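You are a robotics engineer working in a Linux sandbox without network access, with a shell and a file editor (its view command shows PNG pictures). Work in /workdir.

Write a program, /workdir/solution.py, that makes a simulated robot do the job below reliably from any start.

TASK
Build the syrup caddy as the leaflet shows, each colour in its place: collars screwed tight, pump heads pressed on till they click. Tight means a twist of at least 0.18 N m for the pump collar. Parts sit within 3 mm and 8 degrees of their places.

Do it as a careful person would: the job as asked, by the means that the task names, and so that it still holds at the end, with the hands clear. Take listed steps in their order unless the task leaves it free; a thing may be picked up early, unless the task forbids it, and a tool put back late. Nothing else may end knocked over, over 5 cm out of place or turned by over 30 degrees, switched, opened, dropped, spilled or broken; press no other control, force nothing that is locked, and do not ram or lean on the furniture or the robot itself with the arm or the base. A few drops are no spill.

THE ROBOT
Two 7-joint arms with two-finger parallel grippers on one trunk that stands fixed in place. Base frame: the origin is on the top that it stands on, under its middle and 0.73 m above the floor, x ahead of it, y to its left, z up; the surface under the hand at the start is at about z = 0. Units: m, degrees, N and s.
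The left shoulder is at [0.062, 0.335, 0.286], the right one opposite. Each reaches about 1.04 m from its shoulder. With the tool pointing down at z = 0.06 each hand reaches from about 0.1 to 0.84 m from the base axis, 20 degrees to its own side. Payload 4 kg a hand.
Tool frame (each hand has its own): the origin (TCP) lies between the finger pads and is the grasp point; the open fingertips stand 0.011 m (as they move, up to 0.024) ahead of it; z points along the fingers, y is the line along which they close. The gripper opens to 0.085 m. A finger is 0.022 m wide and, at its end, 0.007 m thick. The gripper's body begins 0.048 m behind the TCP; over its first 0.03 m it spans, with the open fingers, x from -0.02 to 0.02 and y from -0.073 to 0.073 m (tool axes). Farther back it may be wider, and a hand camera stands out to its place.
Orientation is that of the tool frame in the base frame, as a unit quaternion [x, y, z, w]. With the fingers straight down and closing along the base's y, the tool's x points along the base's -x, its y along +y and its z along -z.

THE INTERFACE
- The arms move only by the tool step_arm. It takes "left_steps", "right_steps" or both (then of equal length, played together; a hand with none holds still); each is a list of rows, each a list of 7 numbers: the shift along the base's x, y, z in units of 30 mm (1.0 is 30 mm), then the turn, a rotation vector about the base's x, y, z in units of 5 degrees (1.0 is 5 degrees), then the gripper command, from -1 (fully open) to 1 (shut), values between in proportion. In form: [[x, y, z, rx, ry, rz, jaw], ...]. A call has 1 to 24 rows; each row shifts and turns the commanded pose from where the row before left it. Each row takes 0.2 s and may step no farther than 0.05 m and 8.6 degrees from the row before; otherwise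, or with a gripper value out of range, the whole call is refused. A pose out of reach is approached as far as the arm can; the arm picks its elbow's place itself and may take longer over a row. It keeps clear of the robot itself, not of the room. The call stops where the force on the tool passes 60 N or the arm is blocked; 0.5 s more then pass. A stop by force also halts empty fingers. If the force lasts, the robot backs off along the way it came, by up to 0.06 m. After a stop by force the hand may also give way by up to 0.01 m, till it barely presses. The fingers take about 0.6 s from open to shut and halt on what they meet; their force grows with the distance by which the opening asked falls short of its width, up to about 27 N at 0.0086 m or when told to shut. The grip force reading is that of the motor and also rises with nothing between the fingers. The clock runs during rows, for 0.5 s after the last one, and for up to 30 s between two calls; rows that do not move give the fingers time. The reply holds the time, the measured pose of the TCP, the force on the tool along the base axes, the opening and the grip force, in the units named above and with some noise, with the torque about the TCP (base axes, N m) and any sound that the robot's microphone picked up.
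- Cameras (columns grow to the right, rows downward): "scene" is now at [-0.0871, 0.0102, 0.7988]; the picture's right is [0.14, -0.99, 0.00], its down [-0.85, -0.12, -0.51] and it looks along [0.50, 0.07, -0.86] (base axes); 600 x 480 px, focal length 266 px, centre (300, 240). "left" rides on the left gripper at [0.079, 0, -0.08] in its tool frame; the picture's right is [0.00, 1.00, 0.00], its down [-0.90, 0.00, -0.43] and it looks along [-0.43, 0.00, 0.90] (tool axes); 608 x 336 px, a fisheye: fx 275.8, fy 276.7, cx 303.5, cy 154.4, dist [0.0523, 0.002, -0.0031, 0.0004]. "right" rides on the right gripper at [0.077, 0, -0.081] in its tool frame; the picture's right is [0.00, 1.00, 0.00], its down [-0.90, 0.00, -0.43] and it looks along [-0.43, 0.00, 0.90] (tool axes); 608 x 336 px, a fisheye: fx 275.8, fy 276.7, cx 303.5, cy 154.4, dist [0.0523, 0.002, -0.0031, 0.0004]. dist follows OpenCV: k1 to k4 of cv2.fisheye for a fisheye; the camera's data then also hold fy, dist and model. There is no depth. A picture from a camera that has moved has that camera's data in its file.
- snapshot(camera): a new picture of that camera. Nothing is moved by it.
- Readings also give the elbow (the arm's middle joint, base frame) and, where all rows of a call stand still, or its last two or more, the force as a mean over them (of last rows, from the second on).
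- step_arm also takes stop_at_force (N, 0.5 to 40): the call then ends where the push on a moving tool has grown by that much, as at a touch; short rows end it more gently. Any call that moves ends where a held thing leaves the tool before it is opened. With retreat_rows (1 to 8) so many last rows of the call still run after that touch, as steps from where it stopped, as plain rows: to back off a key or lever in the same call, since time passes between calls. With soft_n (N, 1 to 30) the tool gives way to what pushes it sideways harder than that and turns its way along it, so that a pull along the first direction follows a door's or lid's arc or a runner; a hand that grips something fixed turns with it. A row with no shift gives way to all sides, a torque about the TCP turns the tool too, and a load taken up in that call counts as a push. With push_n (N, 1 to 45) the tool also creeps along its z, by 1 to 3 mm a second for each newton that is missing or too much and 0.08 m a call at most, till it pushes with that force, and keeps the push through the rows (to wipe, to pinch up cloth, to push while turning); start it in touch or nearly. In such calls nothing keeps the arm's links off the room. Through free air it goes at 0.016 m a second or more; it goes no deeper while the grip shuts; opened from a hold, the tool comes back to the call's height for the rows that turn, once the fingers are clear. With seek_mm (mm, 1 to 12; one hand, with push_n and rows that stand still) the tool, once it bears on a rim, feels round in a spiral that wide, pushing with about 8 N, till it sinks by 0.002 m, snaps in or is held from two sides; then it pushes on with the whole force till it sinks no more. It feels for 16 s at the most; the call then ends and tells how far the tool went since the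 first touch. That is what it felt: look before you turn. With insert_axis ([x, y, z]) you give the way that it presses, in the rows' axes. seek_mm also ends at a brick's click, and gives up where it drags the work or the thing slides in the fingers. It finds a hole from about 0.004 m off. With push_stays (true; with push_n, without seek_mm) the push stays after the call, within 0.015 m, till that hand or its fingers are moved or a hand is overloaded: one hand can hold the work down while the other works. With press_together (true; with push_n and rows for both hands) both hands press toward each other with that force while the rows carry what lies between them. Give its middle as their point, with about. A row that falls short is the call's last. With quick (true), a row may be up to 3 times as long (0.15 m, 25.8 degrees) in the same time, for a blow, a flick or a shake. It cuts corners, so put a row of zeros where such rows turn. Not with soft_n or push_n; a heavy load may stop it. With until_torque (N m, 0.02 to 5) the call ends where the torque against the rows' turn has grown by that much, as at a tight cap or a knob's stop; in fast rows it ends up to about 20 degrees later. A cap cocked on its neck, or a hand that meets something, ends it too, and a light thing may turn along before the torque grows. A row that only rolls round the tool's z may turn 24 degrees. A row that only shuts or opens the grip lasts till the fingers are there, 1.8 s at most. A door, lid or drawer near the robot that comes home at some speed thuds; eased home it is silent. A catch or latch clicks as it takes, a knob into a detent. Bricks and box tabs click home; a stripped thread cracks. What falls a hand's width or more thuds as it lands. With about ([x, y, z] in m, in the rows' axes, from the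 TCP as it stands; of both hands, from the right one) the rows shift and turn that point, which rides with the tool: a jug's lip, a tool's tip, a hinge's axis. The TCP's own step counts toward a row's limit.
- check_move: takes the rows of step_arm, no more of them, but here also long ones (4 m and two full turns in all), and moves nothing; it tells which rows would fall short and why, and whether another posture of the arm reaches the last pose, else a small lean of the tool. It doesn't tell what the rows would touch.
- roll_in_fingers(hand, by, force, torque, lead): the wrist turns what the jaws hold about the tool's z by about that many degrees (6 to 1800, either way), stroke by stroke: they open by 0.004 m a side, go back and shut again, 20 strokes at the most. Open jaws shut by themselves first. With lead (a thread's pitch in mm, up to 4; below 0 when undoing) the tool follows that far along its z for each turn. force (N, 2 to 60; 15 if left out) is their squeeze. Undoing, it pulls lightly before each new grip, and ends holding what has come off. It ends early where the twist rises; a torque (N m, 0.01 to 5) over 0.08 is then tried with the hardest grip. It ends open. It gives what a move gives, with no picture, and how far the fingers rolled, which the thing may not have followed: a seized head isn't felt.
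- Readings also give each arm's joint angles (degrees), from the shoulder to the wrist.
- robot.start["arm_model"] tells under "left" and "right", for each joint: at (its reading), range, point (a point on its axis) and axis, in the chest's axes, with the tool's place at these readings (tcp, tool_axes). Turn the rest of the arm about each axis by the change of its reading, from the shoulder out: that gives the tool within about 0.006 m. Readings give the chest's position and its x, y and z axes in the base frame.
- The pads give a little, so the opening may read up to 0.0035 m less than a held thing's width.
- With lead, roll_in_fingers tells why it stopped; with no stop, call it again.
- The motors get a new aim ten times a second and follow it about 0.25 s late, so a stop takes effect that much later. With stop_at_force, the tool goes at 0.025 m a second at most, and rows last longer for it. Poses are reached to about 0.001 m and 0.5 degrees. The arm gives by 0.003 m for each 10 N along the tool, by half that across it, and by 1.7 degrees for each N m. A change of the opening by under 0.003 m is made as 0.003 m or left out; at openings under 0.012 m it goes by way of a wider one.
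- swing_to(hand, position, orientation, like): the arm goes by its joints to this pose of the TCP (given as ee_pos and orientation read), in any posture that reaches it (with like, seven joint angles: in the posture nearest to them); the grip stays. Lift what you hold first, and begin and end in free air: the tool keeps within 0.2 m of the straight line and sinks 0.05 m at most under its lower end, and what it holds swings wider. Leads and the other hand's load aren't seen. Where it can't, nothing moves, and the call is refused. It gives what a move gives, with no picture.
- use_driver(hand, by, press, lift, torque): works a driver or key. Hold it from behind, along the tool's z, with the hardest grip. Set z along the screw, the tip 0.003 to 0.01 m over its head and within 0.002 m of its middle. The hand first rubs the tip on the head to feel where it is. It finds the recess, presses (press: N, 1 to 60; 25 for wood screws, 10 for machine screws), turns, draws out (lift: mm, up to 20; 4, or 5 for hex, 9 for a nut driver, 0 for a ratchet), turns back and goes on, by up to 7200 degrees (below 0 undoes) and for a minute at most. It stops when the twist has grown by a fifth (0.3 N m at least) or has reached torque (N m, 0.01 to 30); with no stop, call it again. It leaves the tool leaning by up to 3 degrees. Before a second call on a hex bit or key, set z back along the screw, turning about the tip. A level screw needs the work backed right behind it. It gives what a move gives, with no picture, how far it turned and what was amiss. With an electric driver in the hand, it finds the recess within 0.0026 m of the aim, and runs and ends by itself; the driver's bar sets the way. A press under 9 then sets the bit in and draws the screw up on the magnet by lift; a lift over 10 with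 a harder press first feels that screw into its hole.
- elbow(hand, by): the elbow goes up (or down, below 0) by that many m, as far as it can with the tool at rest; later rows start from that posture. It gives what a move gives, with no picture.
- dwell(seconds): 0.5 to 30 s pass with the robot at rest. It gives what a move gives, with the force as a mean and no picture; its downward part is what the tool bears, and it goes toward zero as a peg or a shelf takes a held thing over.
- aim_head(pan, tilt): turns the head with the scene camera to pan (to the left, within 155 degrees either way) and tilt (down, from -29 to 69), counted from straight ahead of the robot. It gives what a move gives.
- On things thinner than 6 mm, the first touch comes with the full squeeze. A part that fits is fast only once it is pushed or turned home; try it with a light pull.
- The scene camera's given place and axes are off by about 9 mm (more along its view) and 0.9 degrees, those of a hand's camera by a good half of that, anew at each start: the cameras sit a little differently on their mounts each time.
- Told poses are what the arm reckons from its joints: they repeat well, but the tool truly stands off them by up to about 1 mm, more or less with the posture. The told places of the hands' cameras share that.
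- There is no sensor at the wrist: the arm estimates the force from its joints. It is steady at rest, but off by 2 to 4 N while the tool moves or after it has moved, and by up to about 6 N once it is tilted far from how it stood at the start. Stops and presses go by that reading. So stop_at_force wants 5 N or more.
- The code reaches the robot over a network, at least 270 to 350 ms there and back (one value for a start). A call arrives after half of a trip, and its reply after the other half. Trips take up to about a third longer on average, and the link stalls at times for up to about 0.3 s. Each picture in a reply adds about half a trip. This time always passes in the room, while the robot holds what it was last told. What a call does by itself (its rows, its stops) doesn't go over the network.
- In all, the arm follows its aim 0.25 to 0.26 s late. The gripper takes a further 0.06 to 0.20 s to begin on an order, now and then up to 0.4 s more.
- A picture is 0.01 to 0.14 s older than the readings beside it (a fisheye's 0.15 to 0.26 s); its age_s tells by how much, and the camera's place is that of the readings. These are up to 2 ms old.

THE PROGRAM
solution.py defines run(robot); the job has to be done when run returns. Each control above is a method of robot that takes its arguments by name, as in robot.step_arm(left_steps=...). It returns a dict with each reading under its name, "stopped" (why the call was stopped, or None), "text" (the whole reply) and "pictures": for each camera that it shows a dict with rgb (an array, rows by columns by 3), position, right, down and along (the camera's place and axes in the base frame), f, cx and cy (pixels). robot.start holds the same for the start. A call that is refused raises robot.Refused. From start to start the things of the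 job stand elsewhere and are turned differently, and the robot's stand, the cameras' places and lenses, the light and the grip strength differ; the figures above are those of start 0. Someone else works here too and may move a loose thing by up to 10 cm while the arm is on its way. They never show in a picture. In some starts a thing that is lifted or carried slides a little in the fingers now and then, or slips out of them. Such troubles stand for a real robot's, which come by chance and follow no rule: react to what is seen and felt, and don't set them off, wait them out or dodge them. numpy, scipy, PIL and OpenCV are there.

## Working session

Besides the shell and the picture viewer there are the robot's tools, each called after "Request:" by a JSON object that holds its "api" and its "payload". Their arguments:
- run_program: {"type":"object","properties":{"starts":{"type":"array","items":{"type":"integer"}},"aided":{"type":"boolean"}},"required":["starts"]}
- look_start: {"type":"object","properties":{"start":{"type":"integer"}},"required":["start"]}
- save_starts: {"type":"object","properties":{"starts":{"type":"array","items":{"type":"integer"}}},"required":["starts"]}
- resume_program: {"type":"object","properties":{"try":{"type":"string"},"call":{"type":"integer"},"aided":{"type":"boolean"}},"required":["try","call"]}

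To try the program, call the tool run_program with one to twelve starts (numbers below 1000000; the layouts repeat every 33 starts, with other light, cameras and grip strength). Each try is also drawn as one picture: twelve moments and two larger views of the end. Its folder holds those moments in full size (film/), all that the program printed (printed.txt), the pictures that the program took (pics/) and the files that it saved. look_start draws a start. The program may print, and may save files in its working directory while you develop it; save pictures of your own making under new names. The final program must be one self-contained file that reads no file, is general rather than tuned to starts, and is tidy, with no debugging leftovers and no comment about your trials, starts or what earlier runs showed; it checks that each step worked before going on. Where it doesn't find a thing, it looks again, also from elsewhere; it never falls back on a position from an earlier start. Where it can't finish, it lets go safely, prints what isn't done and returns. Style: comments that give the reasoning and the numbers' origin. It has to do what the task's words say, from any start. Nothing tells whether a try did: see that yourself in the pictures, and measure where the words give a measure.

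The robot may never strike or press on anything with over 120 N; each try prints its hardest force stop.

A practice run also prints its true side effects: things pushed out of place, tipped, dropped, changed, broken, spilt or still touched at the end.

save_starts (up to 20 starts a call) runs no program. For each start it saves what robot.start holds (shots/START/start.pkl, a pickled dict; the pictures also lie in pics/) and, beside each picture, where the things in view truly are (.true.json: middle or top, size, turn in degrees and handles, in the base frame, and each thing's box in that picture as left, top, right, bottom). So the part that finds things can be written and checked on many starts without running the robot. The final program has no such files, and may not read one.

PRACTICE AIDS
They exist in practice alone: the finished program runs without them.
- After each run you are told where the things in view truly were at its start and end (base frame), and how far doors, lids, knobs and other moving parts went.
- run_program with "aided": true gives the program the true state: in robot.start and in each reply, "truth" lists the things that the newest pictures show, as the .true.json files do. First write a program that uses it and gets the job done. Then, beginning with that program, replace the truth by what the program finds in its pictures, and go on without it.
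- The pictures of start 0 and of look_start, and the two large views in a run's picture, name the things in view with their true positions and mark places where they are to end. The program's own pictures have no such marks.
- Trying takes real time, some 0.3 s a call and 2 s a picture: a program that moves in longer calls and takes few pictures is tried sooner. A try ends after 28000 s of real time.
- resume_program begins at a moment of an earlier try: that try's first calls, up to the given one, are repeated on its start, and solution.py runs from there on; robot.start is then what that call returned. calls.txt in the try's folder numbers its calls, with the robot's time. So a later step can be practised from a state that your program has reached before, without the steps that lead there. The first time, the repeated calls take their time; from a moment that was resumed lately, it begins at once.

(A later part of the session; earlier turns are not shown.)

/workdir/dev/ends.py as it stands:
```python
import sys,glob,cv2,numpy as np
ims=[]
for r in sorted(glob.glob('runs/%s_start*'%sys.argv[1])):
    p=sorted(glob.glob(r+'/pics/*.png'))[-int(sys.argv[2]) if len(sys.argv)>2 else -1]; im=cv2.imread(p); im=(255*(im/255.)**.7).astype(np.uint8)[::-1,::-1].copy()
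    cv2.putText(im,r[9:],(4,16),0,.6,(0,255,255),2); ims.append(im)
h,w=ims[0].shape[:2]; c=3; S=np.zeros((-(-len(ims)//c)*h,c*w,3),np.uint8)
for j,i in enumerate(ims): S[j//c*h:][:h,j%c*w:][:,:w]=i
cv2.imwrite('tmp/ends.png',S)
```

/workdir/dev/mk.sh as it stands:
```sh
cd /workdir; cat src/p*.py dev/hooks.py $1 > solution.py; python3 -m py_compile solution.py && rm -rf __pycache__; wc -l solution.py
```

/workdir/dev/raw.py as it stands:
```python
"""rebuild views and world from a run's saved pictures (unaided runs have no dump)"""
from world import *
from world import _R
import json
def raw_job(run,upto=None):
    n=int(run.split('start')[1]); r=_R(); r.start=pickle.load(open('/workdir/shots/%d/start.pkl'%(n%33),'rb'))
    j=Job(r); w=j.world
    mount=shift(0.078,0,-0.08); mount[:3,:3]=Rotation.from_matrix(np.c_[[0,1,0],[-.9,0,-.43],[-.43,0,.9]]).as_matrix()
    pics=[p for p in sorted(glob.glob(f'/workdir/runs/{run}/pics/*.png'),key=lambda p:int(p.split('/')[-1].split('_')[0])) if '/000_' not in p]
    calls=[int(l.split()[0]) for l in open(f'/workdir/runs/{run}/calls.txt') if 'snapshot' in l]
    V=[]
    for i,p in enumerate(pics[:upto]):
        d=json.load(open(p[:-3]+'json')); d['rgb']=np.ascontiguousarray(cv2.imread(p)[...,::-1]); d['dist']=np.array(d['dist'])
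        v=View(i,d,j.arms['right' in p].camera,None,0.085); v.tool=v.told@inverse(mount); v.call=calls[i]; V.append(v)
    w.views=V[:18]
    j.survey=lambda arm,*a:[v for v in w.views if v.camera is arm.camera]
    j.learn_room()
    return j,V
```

View /workdir/tmp/a258.png

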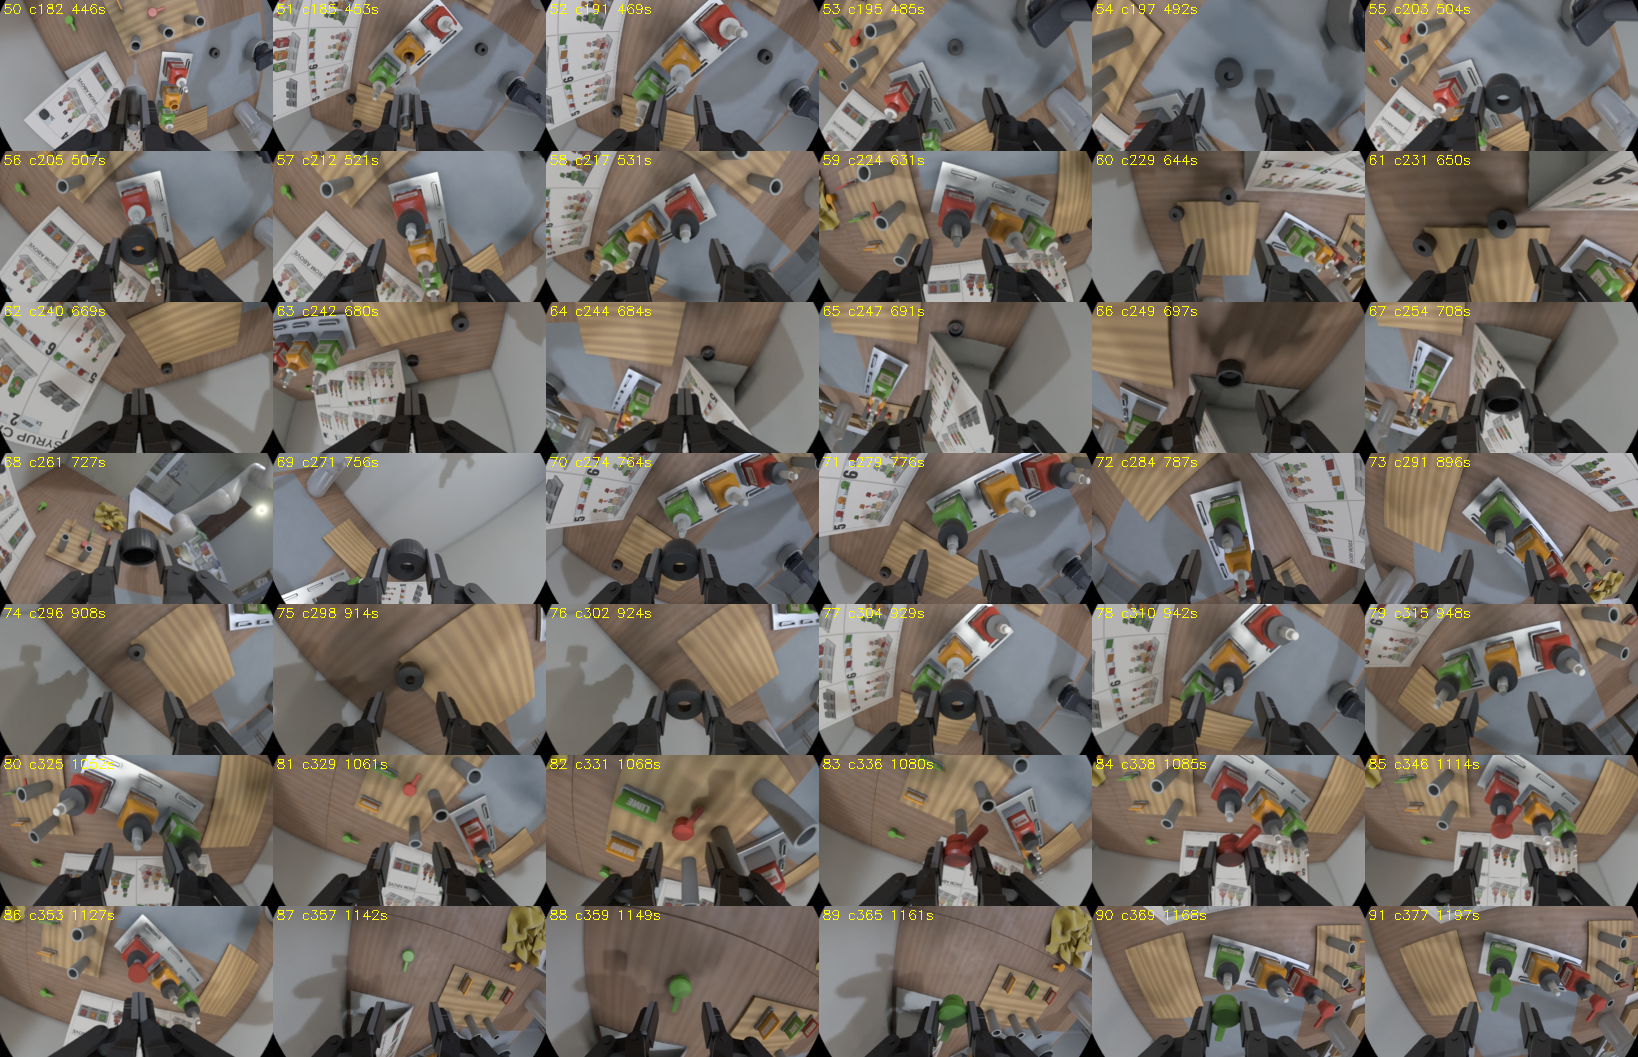

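View /workdir/tmp/a265.png

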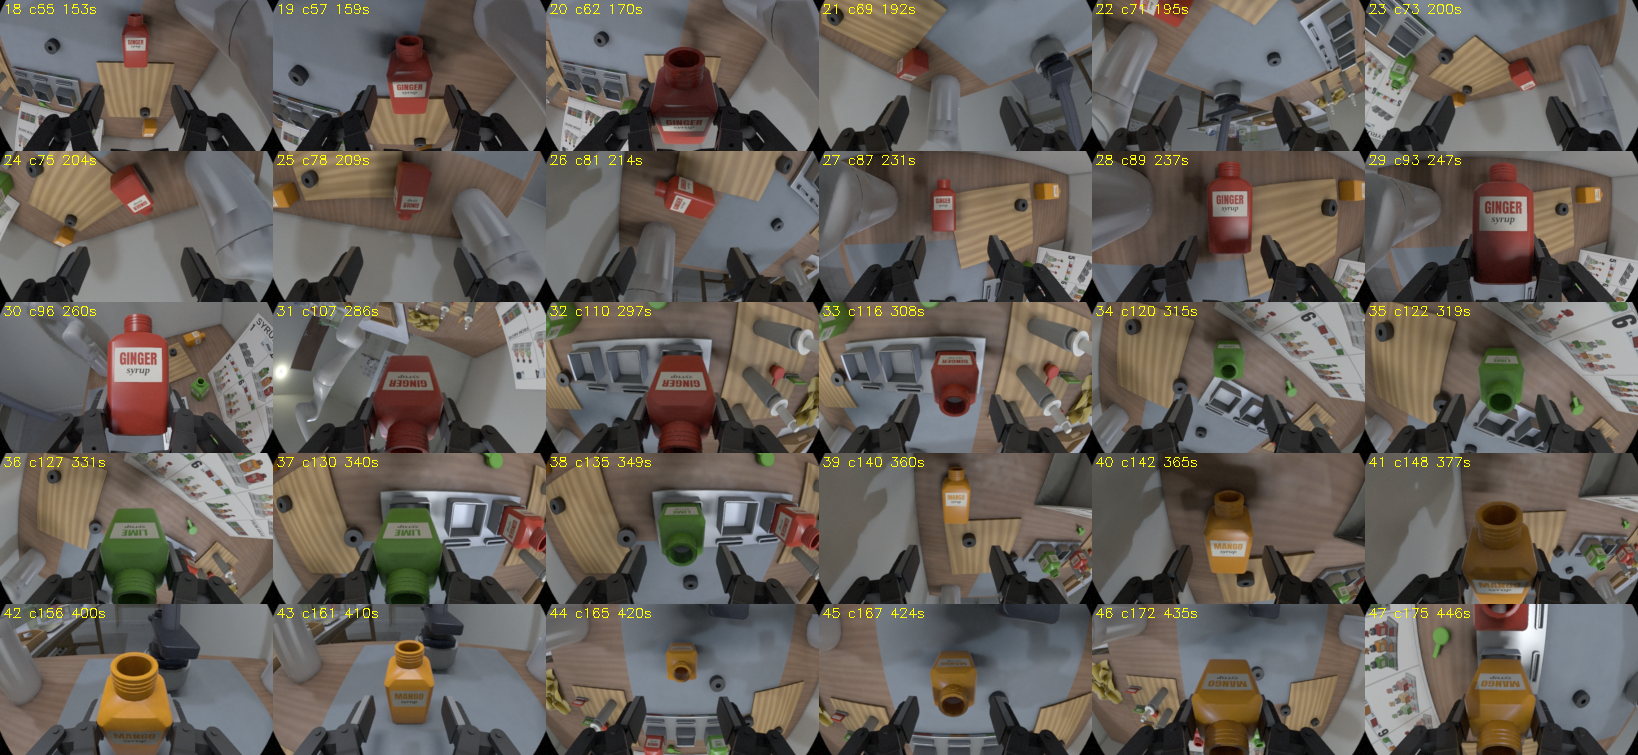

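```bash
cd /workdir; sh dev/mk.sh
```

```text
2602 solution.py
```

Request:
{"api": "run_program", "payload": {"starts": [256,266,267,268,269,270,271,272,273,274], "aided": false}}

```text
start 256: the program ran to its end; ended at 1382 s after 457 calls; force stops 0; side effects: none; picture: runs/049_start256/film.png
truly, at the start (base frame, m): syrup caddy middle [0.378, -0.001, 0.023], turned -92.0 degrees; lime pump bottle middle [0.489, 0.124, 0.053], turned -153.0 degrees; syrup pump middle [0.287, -0.2, 0.078], turned -90.0 degrees; lime name plate middle [0.373, -0.319, 0.027], turned -90.0 degrees; mango pump bottle middle [0.556, 0.433, 0.026], turned -149.0 degrees; syrup pump middle [0.373, -0.2, 0.078], turned -90.0 degrees; mango name plate middle [0.459, -0.32, 0.027], turned -90.0 degrees; ginger pump bottle middle [0.426, 0.437, 0.053], turned -179.0 degrees; syrup pump middle [0.459, -0.201, 0.078], turned -90.0 degrees; ginger name plate middle [0.287, -0.319, 0.027], turned -90.0 degrees; pump collar middle [0.256, 0.045, 0.011], turned 170.0 degrees; pump head middle [0.565, -0.273, 0.012], turned -10.0 degrees; pump collar middle [0.439, 0.325, 0.02], turned 122.0 degrees; pump head middle [0.424, -0.398, 0.012], turned 101.0 degrees; pump collar middle [0.322, 0.453, 0.011], turned -144.0 degrees; pump head middle [0.372, -0.257, 0.021], turned -90.0 degrees
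truly, at the end (base frame, m): syrup caddy middle [0.378, -0.001, 0.023], turned -92.0 degrees; lime pump bottle middle [0.398, 0.087, 0.066], turned 178.0 degrees; lime name plate middle [0.341, 0.088, 0.031], turned 89.0 degrees; mango pump bottle middle [0.395, -0.001, 0.066], turned 88.0 degrees; syrup pump middle [0.394, -0.001, 0.092], turned -85.0 degrees; mango name plate middle [0.338, 0.0, 0.031], turned 88.0 degrees; ginger pump bottle middle [0.392, -0.089, 0.066], turned 88.0 degrees; syrup pump middle [0.392, -0.09, 0.092], turned -82.0 degrees; ginger name plate middle [0.335, -0.088, 0.031], turned 88.0 degrees; pump collar middle [0.392, -0.089, 0.116], turned 150.0 degrees; pump head middle [0.385, 0.088, 0.162], turned -92.0 degrees; pump collar middle [0.395, -0.001, 0.116], turned 93.0 degrees; pump head middle [0.381, -0.001, 0.162], turned -93.0 degrees; pump collar middle [0.398, 0.087, 0.116], turned -134.0 degrees; pump head middle [0.379, -0.089, 0.162], turned -93.0 degrees
The caddy is built.

start 266: the program ran to its end; ended at 1350 s after 460 calls; force stops 0; side effects: none; picture: runs/049_start266/film.png
truly, at the start (base frame, m): syrup caddy middle [0.38, -0.05, 0.023], turned -90.0 degrees; lime pump bottle middle [0.389, 0.392, 0.053], turned -154.0 degrees; syrup pump middle [0.298, -0.261, 0.078], turned -86.0 degrees; lime name plate middle [0.392, -0.374, 0.027], turned -86.0 degrees; mango pump bottle middle [0.619, 0.272, 0.053], turned -91.0 degrees; syrup pump middle [0.384, -0.255, 0.078], turned -86.0 degrees; mango name plate middle [0.478, -0.368, 0.027], turned -86.0 degrees; ginger pump bottle middle [0.486, 0.076, 0.053], turned -13.0 degrees; syrup pump middle [0.47, -0.249, 0.078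], turned -86.0 degrees; ginger name plate middle [0.306, -0.38, 0.027], turned -86.0 degrees; pump collar middle [0.269, 0.04, 0.011], turned 62.0 degrees; pump head middle [0.265, -0.449, 0.012], turned -174.0 degrees; pump collar middle [0.366, 0.144, 0.02], turned -149.0 degrees; pump head middle [0.562, -0.349, 0.012], turned 170.0 degrees; pump collar middle [0.42, 0.307, 0.02], turned 16.0 degrees; pump head middle [0.387, -0.312, 0.021], turned -86.0 degrees
truly, at the end (base frame, m): syrup caddy middle [0.38, -0.05, 0.023], turned -90.0 degrees; lime pump bottle middle [0.397, 0.038, 0.066], turned -180.0 degrees; syrup pump middle [0.396, -0.05, 0.092], turned -41.0 degrees; lime name plate middle [0.34, 0.038, 0.031], turned 89.0 degrees; mango pump bottle middle [0.396, -0.05, 0.066], turned 180.0 degrees; syrup pump middle [0.396, 0.039, 0.092], turned -84.0 degrees; mango name plate middle [0.34, -0.05, 0.031], turned 90.0 degrees; ginger pump bottle middle [0.397, -0.138, 0.066], turned 0.0 degrees; syrup pump middle [0.396, -0.138, 0.092], turned -42.0 degrees; ginger name plate middle [0.34, -0.138, 0.031], turned 90.0 degrees; pump collar middle [0.397, -0.138, 0.116], turned -34.0 degrees; pump head middle [0.383, 0.039, 0.162], turned -89.0 degrees; pump collar middle [0.396, -0.05, 0.116], turned 149.0 degrees; pump head middle [0.384, -0.05, 0.162], turned -90.0 degrees; pump collar middle [0.397, 0.038, 0.116], turned -139.0 degrees; pump head middle [0.383, -0.138, 0.162], turned -91.0 degrees
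The caddy is built.

start 267: the program ran to its end; ended at 1556 s after 523 calls; force stops 0; side effects: none; picture: runs/049_start267/film.png
truly, at the start (base frame, m): syrup caddy middle [0.354, 0.02, 0.023], turned -105.0 degrees; lime pump bottle middle [0.238, 0.435, 0.053], turned -179.0 degrees; syrup pump middle [0.254, -0.215, 0.078], turned -90.0 degrees; lime name plate middle [0.34, -0.334, 0.027], turned -90.0 degrees; mango pump bottle middle [0.438, 0.417, 0.062], turned 32.0 degrees; syrup pump middle [0.34, -0.215, 0.078], turned -90.0 degrees; mango name plate middle [0.426, -0.334, 0.027], turned -90.0 degrees; ginger pump bottle middle [0.349, 0.398, 0.062], turned -10.0 degrees; syrup pump middle [0.426, -0.215, 0.078], turned -90.0 degrees; ginger name plate middle [0.254, -0.334, 0.027], turned -90.0 degrees; pump collar middle [0.286, 0.228, 0.02], turned -168.0 degrees; pump head middle [0.495, -0.393, 0.012], turned 75.0 degrees; pump collar middle [0.428, 0.327, 0.02], turned -77.0 degrees; pump head middle [0.108, -0.175, 0.012], turned 66.0 degrees; pump collar middle [0.627, 0.269, 0.011], turned -77.0 degrees; pump head middle [0.339, -0.272, 0.021], turned -90.0 degrees
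truly, at the end (base frame, m): syrup caddy middle [0.354, 0.02, 0.023], turned -105.0 degrees; lime pump bottle middle [0.392, 0.101, 0.066], turned 75.0 degrees; syrup pump middle [0.347, -0.07, 0.092], turned -106.0 degrees; lime name plate middle [0.337, 0.115, 0.031], turned 75.0 degrees; mango pump bottle middle [0.37, 0.015, 0.066], turned -15.0 degrees; syrup pump middle [0.37, 0.015, 0.092], turned -45.0 degrees; mango name plate middle [0.315, 0.03, 0.031], turned 75.0 degrees; ginger pump bottle middle [0.347, -0.07, 0.066], turned -15.0 degrees; ginger name plate middle [0.293, -0.055, 0.031], turned 75.0 degrees; pump collar middle [0.347, -0.07, 0.116], turned -165.0 degrees; pump head middle [0.379, 0.104, 0.162], turned -106.0 degrees; pump collar middle [0.392, 0.101, 0.116], turned 134.0 degrees; pump head middle [0.358, 0.019, 0.162], turned -105.0 degrees; pump collar middle [0.37, 0.015, 0.116], turned 137.0 degrees; pump head middle [0.335, -0.067, 0.162], turned -103.0 degrees
Trying again: the lime head doesn't seem to sit right.
The caddy is built.

start 268: the program ran to its end; ended at 1452 s after 508 calls; force stops 0; side effects: none; picture: runs/049_start268/film.png
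truly, at the start (base frame, m): syrup caddy middle [0.352, -0.049, 0.023], turned -86.0 degrees; lime pump bottle middle [0.411, 0.202, 0.062], turned -157.0 degrees; syrup pump middle [0.258, -0.255, 0.078], turned -92.0 degrees; lime name plate middle [0.341, -0.377, 0.027], turned -92.0 degrees; mango pump bottle middle [0.386, 0.386, 0.053], turned -62.0 degrees; syrup pump middle [0.344, -0.258, 0.078], turned -92.0 degrees; mango name plate middle [0.427, -0.379, 0.027], turned -92.0 degrees; ginger pump bottle middle [0.178, 0.321, 0.059], turned -50.0 degrees; syrup pump middle [0.43, -0.26, 0.078], turned -92.0 degrees; ginger name plate middle [0.255, -0.374, 0.027], turned -92.0 degrees; pump collar middle [0.235, -0.021, 0.011], turned 1.0 degrees; pump head middle [0.172, -0.44, 0.012], turned -140.0 degrees; pump collar middle [0.222, 0.4, 0.011], turned 73.0 degrees; pump head middle [0.319, -0.465, 0.012], turned 176.0 degrees; pump collar middle [0.51, 0.289, 0.011], turned 128.0 degrees; pump head middle [0.342, -0.315, 0.021], turned -92.0 degrees
truly, at the end (base frame, m): syrup caddy middle [0.352, -0.049, 0.023], turned -86.0 degrees; lime pump bottle middle [0.363, 0.04, 0.066], turned -176.0 degrees; syrup pump middle [0.374, -0.136, 0.092], turned -41.0 degrees; lime name plate middle [0.306, 0.036, 0.031], turned 93.0 degrees; mango pump bottle middle [0.368, -0.047, 0.066], turned -86.0 degrees; syrup pump middle [0.369, -0.047, 0.092], turned -76.0 degrees; mango name plate middle [0.311, -0.052, 0.031], turned 94.0 degrees; ginger pump bottle middle [0.374, -0.135, 0.066], turned 4.0 degrees; syrup pump middle [0.363, 0.041, 0.092], turned -28.0 degrees; ginger name plate middle [0.318, -0.139, 0.031], turned 94.0 degrees; pump collar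 middle [0.374, -0.135, 0.116], turned 23.0 degrees; pump head middle [0.35, 0.039, 0.162], turned -84.0 degrees; pump collar middle [0.368, -0.047, 0.116], turned 37.0 degrees; pump head middle [0.356, -0.048, 0.162], turned -87.0 degrees; pump collar middle [0.363, 0.04, 0.116], turned 59.0 degrees; pump head middle [0.361, -0.137, 0.162], turned -86.0 degrees
The caddy is built.

start 269: the program ran to its end; ended at 1377 s after 451 calls; force stops 0; side effects: none; picture: runs/049_start269/film.png
truly, at the start (base frame, m): syrup caddy middle [0.369, -0.008, 0.023], turned -90.0 degrees; lime pump bottle middle [0.215, 0.39, 0.053], turned 107.0 degrees; syrup pump middle [0.304, -0.215, 0.078], turned -90.0 degrees; lime name plate middle [0.39, -0.334, 0.027], turned -90.0 degrees; mango pump bottle middle [0.416, 0.418, 0.058], turned -49.0 degrees; syrup pump middle [0.39, -0.215, 0.078], turned -90.0 degrees; mango name plate middle [0.476, -0.334, 0.027], turned -90.0 degrees; ginger pump bottle middle [0.354, 0.215, 0.062], turned 67.0 degrees; syrup pump middle [0.476, -0.215, 0.078], turned -90.0 degrees; ginger name plate middle [0.304, -0.334, 0.027], turned -90.0 degrees; pump collar middle [0.254, 0.275, 0.018], turned 153.0 degrees; pump head middle [0.572, -0.294, 0.012], turned -32.0 degrees; pump collar middle [0.483, 0.114, 0.011], turned 110.0 degrees; pump head middle [0.101, -0.184, 0.012], turned 45.0 degrees; pump collar middle [0.433, 0.179, 0.016], turned -106.0 degrees; pump head middle [0.389, -0.272, 0.021], turned -90.0 degrees
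truly, at the end (base frame, m): syrup caddy middle [0.369, -0.008, 0.023], turned -90.0 degrees; lime pump bottle middle [0.386, 0.08, 0.066], turned 90.0 degrees; syrup pump middle [0.386, -0.009, 0.092], turned -79.0 degrees; lime name plate middle [0.33, 0.079, 0.031], turned 89.0 degrees; mango pump bottle middle [0.386, -0.009, 0.066], turned -90.0 degrees; syrup pump middle [0.387, 0.08, 0.092], turned -88.0 degrees; mango name plate middle [0.329, -0.008, 0.031], turned 90.0 degrees; ginger pump bottle middle [0.385, -0.096, 0.066], turned 90.0 degrees; syrup pump middle [0.385, -0.096, 0.092], turned -81.0 degrees; ginger name plate middle [0.329, -0.096, 0.031], turned 89.0 degrees; pump collar middle [0.386, -0.009, 0.116], turned 33.0 degrees; pump head middle [0.374, 0.08, 0.162], turned -90.0 degrees; pump collar middle [0.386, 0.08, 0.116], turned -5.0 degrees; pump head middle [0.373, -0.009, 0.162], turned -89.0 degrees; pump collar middle [0.385, -0.096, 0.116], turned -150.0 degrees; pump head middle [0.372, -0.097, 0.162], turned -88.0 degrees
The caddy is built.

start 270: the program ran to its end; ended at 1435 s after 471 calls; force stops 0; side effects: none; picture: runs/049_start270/film.png
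truly, at the start (base frame, m): syrup caddy middle [0.372, 0.006, 0.023], turned -98.0 degrees; lime pump bottle middle [0.601, 0.283, 0.053], turned -12.0 degrees; syrup pump middle [0.304, -0.215, 0.078], turned -90.0 degrees; lime name plate middle [0.39, -0.334, 0.027], turned -90.0 degrees; mango pump bottle middle [0.474, 0.285, 0.062], turned 113.0 degrees; syrup pump middle [0.39, -0.215, 0.078], turned -90.0 degrees; mango name plate middle [0.476, -0.334, 0.027], turned -90.0 degrees; ginger pump bottle middle [0.457, 0.442, 0.026], turned 90.0 degrees; syrup pump middle [0.476, -0.215, 0.078], turned -90.0 degrees; ginger name plate middle [0.304, -0.334, 0.027], turned -90.0 degrees; pump collar middle [0.195, -0.031, 0.011], turned -116.0 degrees; pump head middle [0.392, -0.418, 0.012], turned -27.0 degrees; pump collar middle [0.509, 0.208, 0.02], turned -104.0 degrees; pump head middle [0.588, -0.351, 0.012], turned 148.0 degrees; pump collar middle [0.175, 0.309, 0.011], turned -97.0 degrees; pump head middle [0.389, -0.272, 0.021], turned -90.0 degrees
truly, at the end (base frame, m): syrup caddy middle [0.372, 0.006, 0.023], turned -98.0 degrees; lime pump bottle middle [0.4, 0.092, 0.066], turned -8.0 degrees; syrup pump middle [0.377, -0.083, 0.092], turned -98.0 degrees; lime name plate middle [0.344, 0.098, 0.031], turned 83.0 degrees; mango pump bottle middle [0.388, 0.004, 0.066], turned 83.0 degrees; syrup pump middle [0.388, 0.004, 0.092], turned -41.0 degrees; mango name plate middle [0.332, 0.011, 0.031], turned 82.0 degrees; ginger pump bottle middle [0.377, -0.083, 0.066], turned -98.0 degrees; syrup pump middle [0.4, 0.092, 0.092], turned -27.0 degrees; ginger name plate middle [0.321, -0.076, 0.031], turned 82.0 degrees; pump collar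 middle [0.377, -0.083, 0.116], turned -141.0 degrees; pump head middle [0.387, 0.094, 0.162], turned -97.0 degrees; pump collar middle [0.388, 0.004, 0.116], turned -125.0 degrees; pump head middle [0.376, 0.006, 0.162], turned -99.0 degrees; pump collar middle [0.4, 0.092, 0.116], turned -126.0 degrees; pump head middle [0.364, -0.081, 0.162], turned -96.0 degrees
The caddy is built.

start 271: the program ran to its end; ended at 1496 s after 518 calls; force stops 0; side effects: none; picture: runs/049_start271/film.png
truly, at the start (base frame, m): syrup caddy middle [0.382, 0.003, 0.023], turned -94.0 degrees; lime pump bottle middle [0.407, 0.368, 0.062], turned -1.0 degrees; syrup pump middle [0.304, -0.215, 0.078], turned -90.0 degrees; lime name plate middle [0.39, -0.334, 0.027], turned -90.0 degrees; mango pump bottle middle [0.528, 0.434, 0.026], turned -117.0 degrees; syrup pump middle [0.39, -0.215, 0.078], turned -90.0 degrees; mango name plate middle [0.476, -0.334, 0.027], turned -90.0 degrees; ginger pump bottle middle [0.497, 0.106, 0.053], turned -165.0 degrees; syrup pump middle [0.476, -0.215, 0.078], turned -90.0 degrees; ginger name plate middle [0.304, -0.334, 0.027], turned -90.0 degrees; pump collar middle [0.208, 0.071, 0.011], turned 88.0 degrees; pump head middle [0.629, -0.31, 0.012], turned 77.0 degrees; pump collar middle [0.563, 0.301, 0.011], turned -2.0 degrees; pump head middle [0.199, -0.17, 0.012], turned 114.0 degrees; pump collar middle [0.338, 0.411, 0.011], turned 79.0 degrees; pump head middle [0.389, -0.272, 0.021], turned -90.0 degrees
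truly, at the end (base frame, m): syrup caddy middle [0.382, 0.003, 0.023], turned -94.0 degrees; lime pump bottle middle [0.405, 0.089, 0.066], turned -4.0 degrees; syrup pump middle [0.392, -0.086, 0.092], turned -50.0 degrees; lime name plate middle [0.348, 0.093, 0.031], turned 85.0 degrees; mango pump bottle middle [0.398, 0.002, 0.066], turned 86.0 degrees; syrup pump middle [0.399, 0.002, 0.092], turned -77.0 degrees; mango name plate middle [0.342, 0.006, 0.031], turned 85.0 degrees; ginger pump bottle middle [0.392, -0.086, 0.066], turned 176.0 degrees; syrup pump middle [0.405, 0.089, 0.092], turned -23.0 degrees; ginger name plate middle [0.336, -0.081, 0.031], turned 85.0 degrees; pump collar middle [0.392, -0.086, 0.116], turned 41.0 degrees; pump head middle [0.392, 0.09, 0.162], turned -93.0 degrees; pump collar middle [0.405, 0.089, 0.116], turned 44.0 degrees; pump head middle [0.386, 0.003, 0.162], turned -95.0 degrees; pump collar middle [0.398, 0.002, 0.116], turned 19.0 degrees; pump head middle [0.379, -0.085, 0.162], turned -93.0 degrees
Trying again: the lime head slipped out of the fingers.
The caddy is built.

start 272: the program ran to its end; ended at 1343 s after 445 calls; force stops 0; side effects: none; picture: runs/049_start272/film.png
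truly, at the start (base frame, m): syrup caddy middle [0.32, 0.059, 0.023], turned -88.0 degrees; lime pump bottle middle [0.542, 0.378, 0.053], turned -113.0 degrees; syrup pump middle [0.264, -0.149, 0.078], turned -90.0 degrees; lime name plate middle [0.349, -0.269, 0.027], turned -90.0 degrees; mango pump bottle middle [0.364, 0.388, 0.062], turned -151.0 degrees; syrup pump middle [0.35, -0.15, 0.078], turned -90.0 degrees; mango name plate middle [0.435, -0.269, 0.027], turned -90.0 degrees; ginger pump bottle middle [0.324, 0.493, 0.057], turned 101.0 degrees; syrup pump middle [0.436, -0.15, 0.078], turned -90.0 degrees; ginger name plate middle [0.263, -0.268, 0.027], turned -90.0 degrees; pump collar middle [0.217, 0.286, 0.02], turned -140.0 degrees; pump head middle [0.434, 0.009, 0.012], turned -95.0 degrees; pump collar middle [0.212, 0.463, 0.017], turned -37.0 degrees; pump head middle [0.233, -0.35, 0.012], turned 119.0 degrees; pump collar middle [0.376, 0.3, 0.02], turned 103.0 degrees; pump head middle [0.349, -0.207, 0.021], turned -90.0 degrees
truly, at the end (base frame, m): syrup caddy middle [0.32, 0.059, 0.023], turned -88.0 degrees; lime pump bottle middle [0.334, 0.147, 0.066], turned -179.0 degrees; syrup pump middle [0.339, -0.029, 0.092], turned -75.0 degrees; lime name plate middle [0.278, 0.145, 0.031], turned 91.0 degrees; mango pump bottle middle [0.337, 0.059, 0.066], turned 92.0 degrees; syrup pump middle [0.337, 0.058, 0.092], turned -122.0 degrees; mango name plate middle [0.28, 0.057, 0.031], turned 91.0 degrees; ginger pump bottle middle [0.339, -0.029, 0.066], turned 2.0 degrees; syrup pump middle [0.334, 0.147, 0.092], turned -16.0 degrees; ginger name plate middle [0.283, -0.031, 0.031], turned 91.0 degrees; pump collar middle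 [0.337, 0.059, 0.116], turned 139.0 degrees; pump head middle [0.321, 0.147, 0.162], turned -89.0 degrees; pump collar middle [0.334, 0.147, 0.116], turned 62.0 degrees; pump head middle [0.324, 0.058, 0.162], turned -89.0 degrees; pump collar middle [0.339, -0.029, 0.116], turned 63.0 degrees; pump head middle [0.326, -0.029, 0.162], turned -87.0 degrees
The caddy is built.

start 273: the program ran to its end; ended at 1318 s after 431 calls; force stops 0; side effects: none; picture: runs/049_start273/film.png
truly, at the start (base frame, m): syrup caddy middle [0.37, 0.028, 0.023], turned -92.0 degrees; lime pump bottle middle [0.355, 0.44, 0.057], turned 108.0 degrees; syrup pump middle [0.304, -0.215, 0.078], turned -90.0 degrees; lime name plate middle [0.39, -0.334, 0.027], turned -90.0 degrees; mango pump bottle middle [0.462, 0.45, 0.057], turned -124.0 degrees; syrup pump middle [0.39, -0.215, 0.078], turned -90.0 degrees; mango name plate middle [0.476, -0.334, 0.027], turned -90.0 degrees; ginger pump bottle middle [0.188, 0.384, 0.053], turned 43.0 degrees; syrup pump middle [0.476, -0.215, 0.078], turned -90.0 degrees; ginger name plate middle [0.304, -0.334, 0.027], turned -90.0 degrees; pump collar middle [0.316, 0.227, 0.02], turned 51.0 degrees; pump head middle [0.209, -0.187, 0.012], turned 85.0 degrees; pump collar middle [0.507, 0.288, 0.017], turned -124.0 degrees; pump head middle [0.593, -0.312, 0.012], turned -34.0 degrees; pump collar middle [0.494, 0.123, 0.011], turned -89.0 degrees; pump head middle [0.389, -0.272, 0.021], turned -90.0 degrees
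truly, at the end (base frame, m): syrup caddy middle [0.37, 0.028, 0.023], turned -92.0 degrees; lime pump bottle middle [0.388, 0.116, 0.066], turned 88.0 degrees; syrup pump middle [0.384, -0.06, 0.092], turned -92.0 degrees; lime name plate middle [0.333, 0.118, 0.031], turned 87.0 degrees; mango pump bottle middle [0.386, 0.028, 0.066], turned -92.0 degrees; syrup pump middle [0.386, 0.028, 0.092], turned -50.0 degrees; mango name plate middle [0.33, 0.029, 0.031], turned 88.0 degrees; ginger pump bottle middle [0.383, -0.06, 0.066], turned 88.0 degrees; syrup pump middle [0.388, 0.116, 0.092], turned -16.0 degrees; ginger name plate middle [0.327, -0.058, 0.031], turned 88.0 degrees; pump collar middle [0.383, -0.06, 0.116], turned -38.0 degrees; pump head middle [0.375, 0.116, 0.162], turned -93.0 degrees; pump collar middle [0.388, 0.116, 0.116], turned 166.0 degrees; pump head middle [0.373, 0.028, 0.162], turned -92.0 degrees; pump collar middle [0.386, 0.028, 0.116], turned -90.0 degrees; pump head middle [0.37, -0.06, 0.162], turned -93.0 degrees
The caddy is built.

start 274: the program ran to its end; ended at 1719 s after 569 calls; force stops 0; side effects: none; picture: runs/049_start274/film.png
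truly, at the start (base frame, m): syrup caddy middle [0.38, 0.02, 0.023], turned -80.0 degrees; lime pump bottle middle [0.189, 0.423, 0.053], turned 156.0 degrees; syrup pump middle [0.293, -0.191, 0.078], turned -92.0 degrees; lime name plate middle [0.374, -0.314, 0.027], turned -92.0 degrees; mango pump bottle middle [0.473, 0.428, 0.053], turned -58.0 degrees; syrup pump middle [0.379, -0.195, 0.078], turned -92.0 degrees; mango name plate middle [0.46, -0.317, 0.027], turned -92.0 degrees; ginger pump bottle middle [0.595, 0.288, 0.026], turned 98.0 degrees; syrup pump middle [0.465, -0.198, 0.078], turned -92.0 degrees; ginger name plate middle [0.288, -0.31, 0.027], turned -92.0 degrees; pump collar middle [0.205, 0.272, 0.011], turned 73.0 degrees; pump head middle [0.601, -0.376, 0.012], turned 40.0 degrees; pump collar middle [0.262, 0.354, 0.02], turned 94.0 degrees; pump head middle [0.583, -0.252, 0.012], turned 4.0 degrees; pump collar middle [0.292, 0.442, 0.011], turned 65.0 degrees; pump head middle [0.375, -0.252, 0.021], turned -92.0 degrees
truly, at the end (base frame, m): syrup caddy middle [0.379, 0.02, 0.023], turned -80.0 degrees; lime pump bottle middle [0.38, 0.11, 0.066], turned -170.0 degrees; syrup pump middle [0.411, -0.064, 0.092], turned -67.0 degrees; lime name plate middle [0.324, 0.1, 0.031], turned 99.0 degrees; mango pump bottle middle [0.395, 0.023, 0.066], turned -80.0 degrees; syrup pump middle [0.395, 0.023, 0.092], turned -96.0 degrees; mango name plate middle [0.339, 0.013, 0.031], turned 100.0 degrees; ginger pump bottle middle [0.411, -0.064, 0.066], turned 100.0 degrees; syrup pump middle [0.379, 0.11, 0.092], turned -83.0 degrees; ginger name plate middle [0.355, -0.074, 0.031], turned 100.0 degrees; pump collar middle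 [0.411, -0.064, 0.116], turned 38.0 degrees; pump head middle [0.366, 0.107, 0.162], turned -80.0 degrees; pump collar middle [0.395, 0.023, 0.116], turned 108.0 degrees; pump head middle [0.383, 0.02, 0.162], turned -80.0 degrees; pump collar middle [0.38, 0.11, 0.116], turned 110.0 degrees; pump head middle [0.398, -0.066, 0.162], turned -81.0 degrees
Trying again: no way was found to get the ginger bottle to its place.
Trying again: no way was found to get the ginger bottle to its place.
Trying again: the ginger head doesn't go in.
The caddy is built.
```

```bash
cd /workdir; cp tmp/final_v11.py solution.py
```

```text
(no output)
```

```bash
cd /workdir; W=150 sh dev/L 049_start274 100 420 'step_arm|swing_to|fit |search |ROOM' | head -70; echo; grep -n "doesn't go in\|doesn't seem" runs/049_start274/log.txt runs/049_start267/log.txt | cut -c1-200; python3 dev/ends.py 049 4 ; cd dev; python3 leaf.py 049
```

```text
107 = recognise (metal caddy) -> 0.4325 [379.4 20.3 -0.4|t0.2 y-79.7]
107 = recognise (lime bottle) -> 0.6931 [188.2 425.4 0.8|t0.1 y66.1]
107 = recognise (mango bottle) -> 0.6337 [473.7 428.3 1.9|t0.2 y32.3]
107 = recognise (ginger bottle) -> 0.6426 [544.9 280.9 25.9|t88.2 y-168.6]
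107 = recognise (white pump) -> 0.7864 [463.2 -196.4 9.4|t0.2 y1.0]
107 = recognise (white pump) -> 0.7688 [377.1 -193.0 9.3|t0.2 y-1.2]
107 = recognise (white pump) -> 0.7162 [291.4 -189.3 9.3|t0.0 y0.4]
107 = recognise (lime head) -> 0.7494 [592.5 -364.4 0.5|t0.1 y-49.8]
107 = recognise (mango head) -> 0.7281 [580.9 -237.1 0.6|t0.2 y-84.5]
107 = recognise (ginger head) -> 0.6777 [387.4 -250.4 9.0|t0.1 y178.5]
107 = recognise (lime plate) -> 0.6401 [373.0 -311.6 9.4|t0.6 y88.1]
107 = recognise (mango plate) -> 0.5714 [458.9 -315.0 9.3|t0.4 y88.8]
107 = recognise (ginger plate) -> 0.6384 [286.6 -308.3 8.8|t0.2 y86.4]
107 = recognise (black collar) -> 0.6772 [292.7 442.6 -0.4|t0.2 y-4.5]
107 = recognise (black collar) -> 0.6428 [262.3 354.3 8.8|t0.1 y-1.6]
107 = recognise (black collar) -> 0.6599 [204.8 272.7 -0.1|t0.1 y-2.0]
107 CK 0 call 48
107 > build_in (ginger bottle)
107 > find (metal caddy)
107 > look_at ([0.3794 0.0204 0.0221])
164 = recognise (metal caddy True [0.3794 0.0204 0.0221]) -> 0.4876 [379.8 19.5 0.5|t0.3 y-79.7]
164 = is_stuck (ginger bottle) -> False 
164 = is_stuck (ginger bottle) -> False 
164 = in_the_way (ginger bottle (lime bottle mango bottle black collar black collar black collar lime head)) -> None 
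164 ! to_pick (ginger bottle) no way was found to get the ginger bottle to its place
164 ! build_in (ginger bottle) no way was found to get the ginger bottle to its place
164 PRINT Trying again: no way was found to get the ginger bottle to its place.
164 CK 1 call 55
164 > build_in (lime bottle)
164 > find (ginger bottle)
164 > look_at ([0.5974 0.2883 0.0276])
188 = recognise (ginger bottle True [0.5974 0.2883 0.0276]) -> 0.7098 [545.4 280.8 25.7|t88.2 y-170.3]
188 = is_stuck (lime bottle) -> False 
188 = is_stuck (lime bottle) -> False 
188 = in_the_way (lime bottle (mango bottle ginger bottle black collar black collar black collar lime head)) -> None 
188 = to_pick (lime bottle) -> (left G(0, 30, 0)) 
209 = confirm (lime bottle v25) -> True [187.2 423.4 0.7|t0.4 y66.5]
221 = measure_held (left) -> v26 [186.8 422.9 174.2|t0.8 y66.2] inhand [37.1 0.9 62.1|t149.5 y-89.7]
221 = to_go_on (left) -> (build [379.8 108.9 13.4|t0.3 y100.3]) 
221 > insert (left [379.8 108.9 13.4|t0.3 y100.3] True)
232 = measure_held (left) -> v27 [380.0 108.3 60.5|t0.2 y100.4] inhand [37.0 1.5 61.9|t149.6 y-89.7]
232 = measure_seat (lime bottle v27) -> [379.8 107.8 13.5|t0.3 y-79.8] caddy [379.7 18.3 0.5|t0.3 y-79.8]
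239 = lower (left [379.8 107.8 13.5|t0.3 y100.2] 0.032 15) -> None high 29.5
246 = feel_in (15 4) -> left joints allow a turn about the tool's z of: [280.0, -200.0] | the left tool went since the first touch: [-0.0016, -0.0001,
249 = measure_seat (lime bottle v28) -> [378.9 107.9 13.4|t0.3 y-79.6] caddy [379.1 18.4 0.5|t0.3 y-79.6]
249 = check (lime bottle v28) -> None [377.9 108.2 13.5|t0.3 y100.5]
249 CK 2 call 92
249 > build_in (mango bottle)
249 = is_stuck (mango bottle) -> False 
249 = is_stuck (mango bottle) -> False 
249 = in_the_way (mango bottle (ginger bottle black collar black collar black collar lime head mango head)) -> None 
249 = to_pick (mango bottle) -> (left G(0, 10, 0)) 
266 = confirm (mango bottle v30) -> True [472.7 428.6 1.3|t0.3 y32.2]
278 = measure_held (left) -> v31 [471.3 428.2 174.1|t0.1 y32.3] inhand [12.9 0.6 72.1|t169.7 y-89.6]
278 = to_go_on (left) -> (build [394.8 21.3 13.6|t0.3 y10.4]) 
278 > insert (left [394.8 21.3 13.6|t0.3 y10.4] True)
289 = measure_held (left) -> v32 [395.2 21.9 60.1|t0.5 y10.6] inhand [12.4 0.6 72.2|t169.6 y-89.7]
289 = measure_seat (mango bottle v32) -> [396.0 22.7 13.6|t0.3 y-80.0] caddy [380.3 19.9 0.5|t0.3 y-80.0]
297 = lower (left [396.0 22.7 13.6|t0.3 y10.0] 0.032 15) -> None high 0.5
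300 = measure_seat (mango bottle v33) -> [396.0 22.1 13.6|t0.3 y-79.9] caddy [380.3 19.3 0.5|t0.3 y-79.9]
300 = check (mango bottle v33) -> None [396.1 23.5 13.3|t0.1 y9.9]
300 CK 3 call 115
300 > build_in (ginger bottle)
300 = is_stuck (ginger bottle) -> False 
300 = is_stuck (ginger bottle) -> False 
300 = in_the_way (ginger bottle (black collar black collar black collar lime head mango head ginger head)) -> None 
300 ! to_pick (ginger bottle) no way was found to get the ginger bottle to its place
300 ! build_in (ginger bottle) no way was found to get the ginger bottle to its place
300 PRINT Trying again: no way was found to get the ginger bottle to its place.
300 CK 4 call 115

runs/049_start274/log.txt:628:1161.9    99 ! insert (left [407.8 -61.8 151.8|t0.4 y-169.8] True) the ginger head doesn't go in
runs/049_start274/log.txt:629:1161.9    99 ! build_in (ginger head) the ginger head doesn't go in
runs/049_start274/log.txt:630:1161.9    99 PRINT Trying again: the ginger head doesn't go in.
runs/049_start267/log.txt:634:1114.5   105 ! check (lime head v87) the lime head doesn't seem to sit right
runs/049_start267/log.txt:635:1114.5   105 ! build_in (lime head) the lime head doesn't seem to sit right
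runs/049_start267/log.txt:636:1114.5   105 PRINT Trying again: the lime head doesn't seem to sit right.
start256 0.87; start266 0.98; start267 0.91; start268 0.85; start269 0.84; start270 0.89; start271 0.96; start272 0.98; start273 0.97; start274 0.89; 
```

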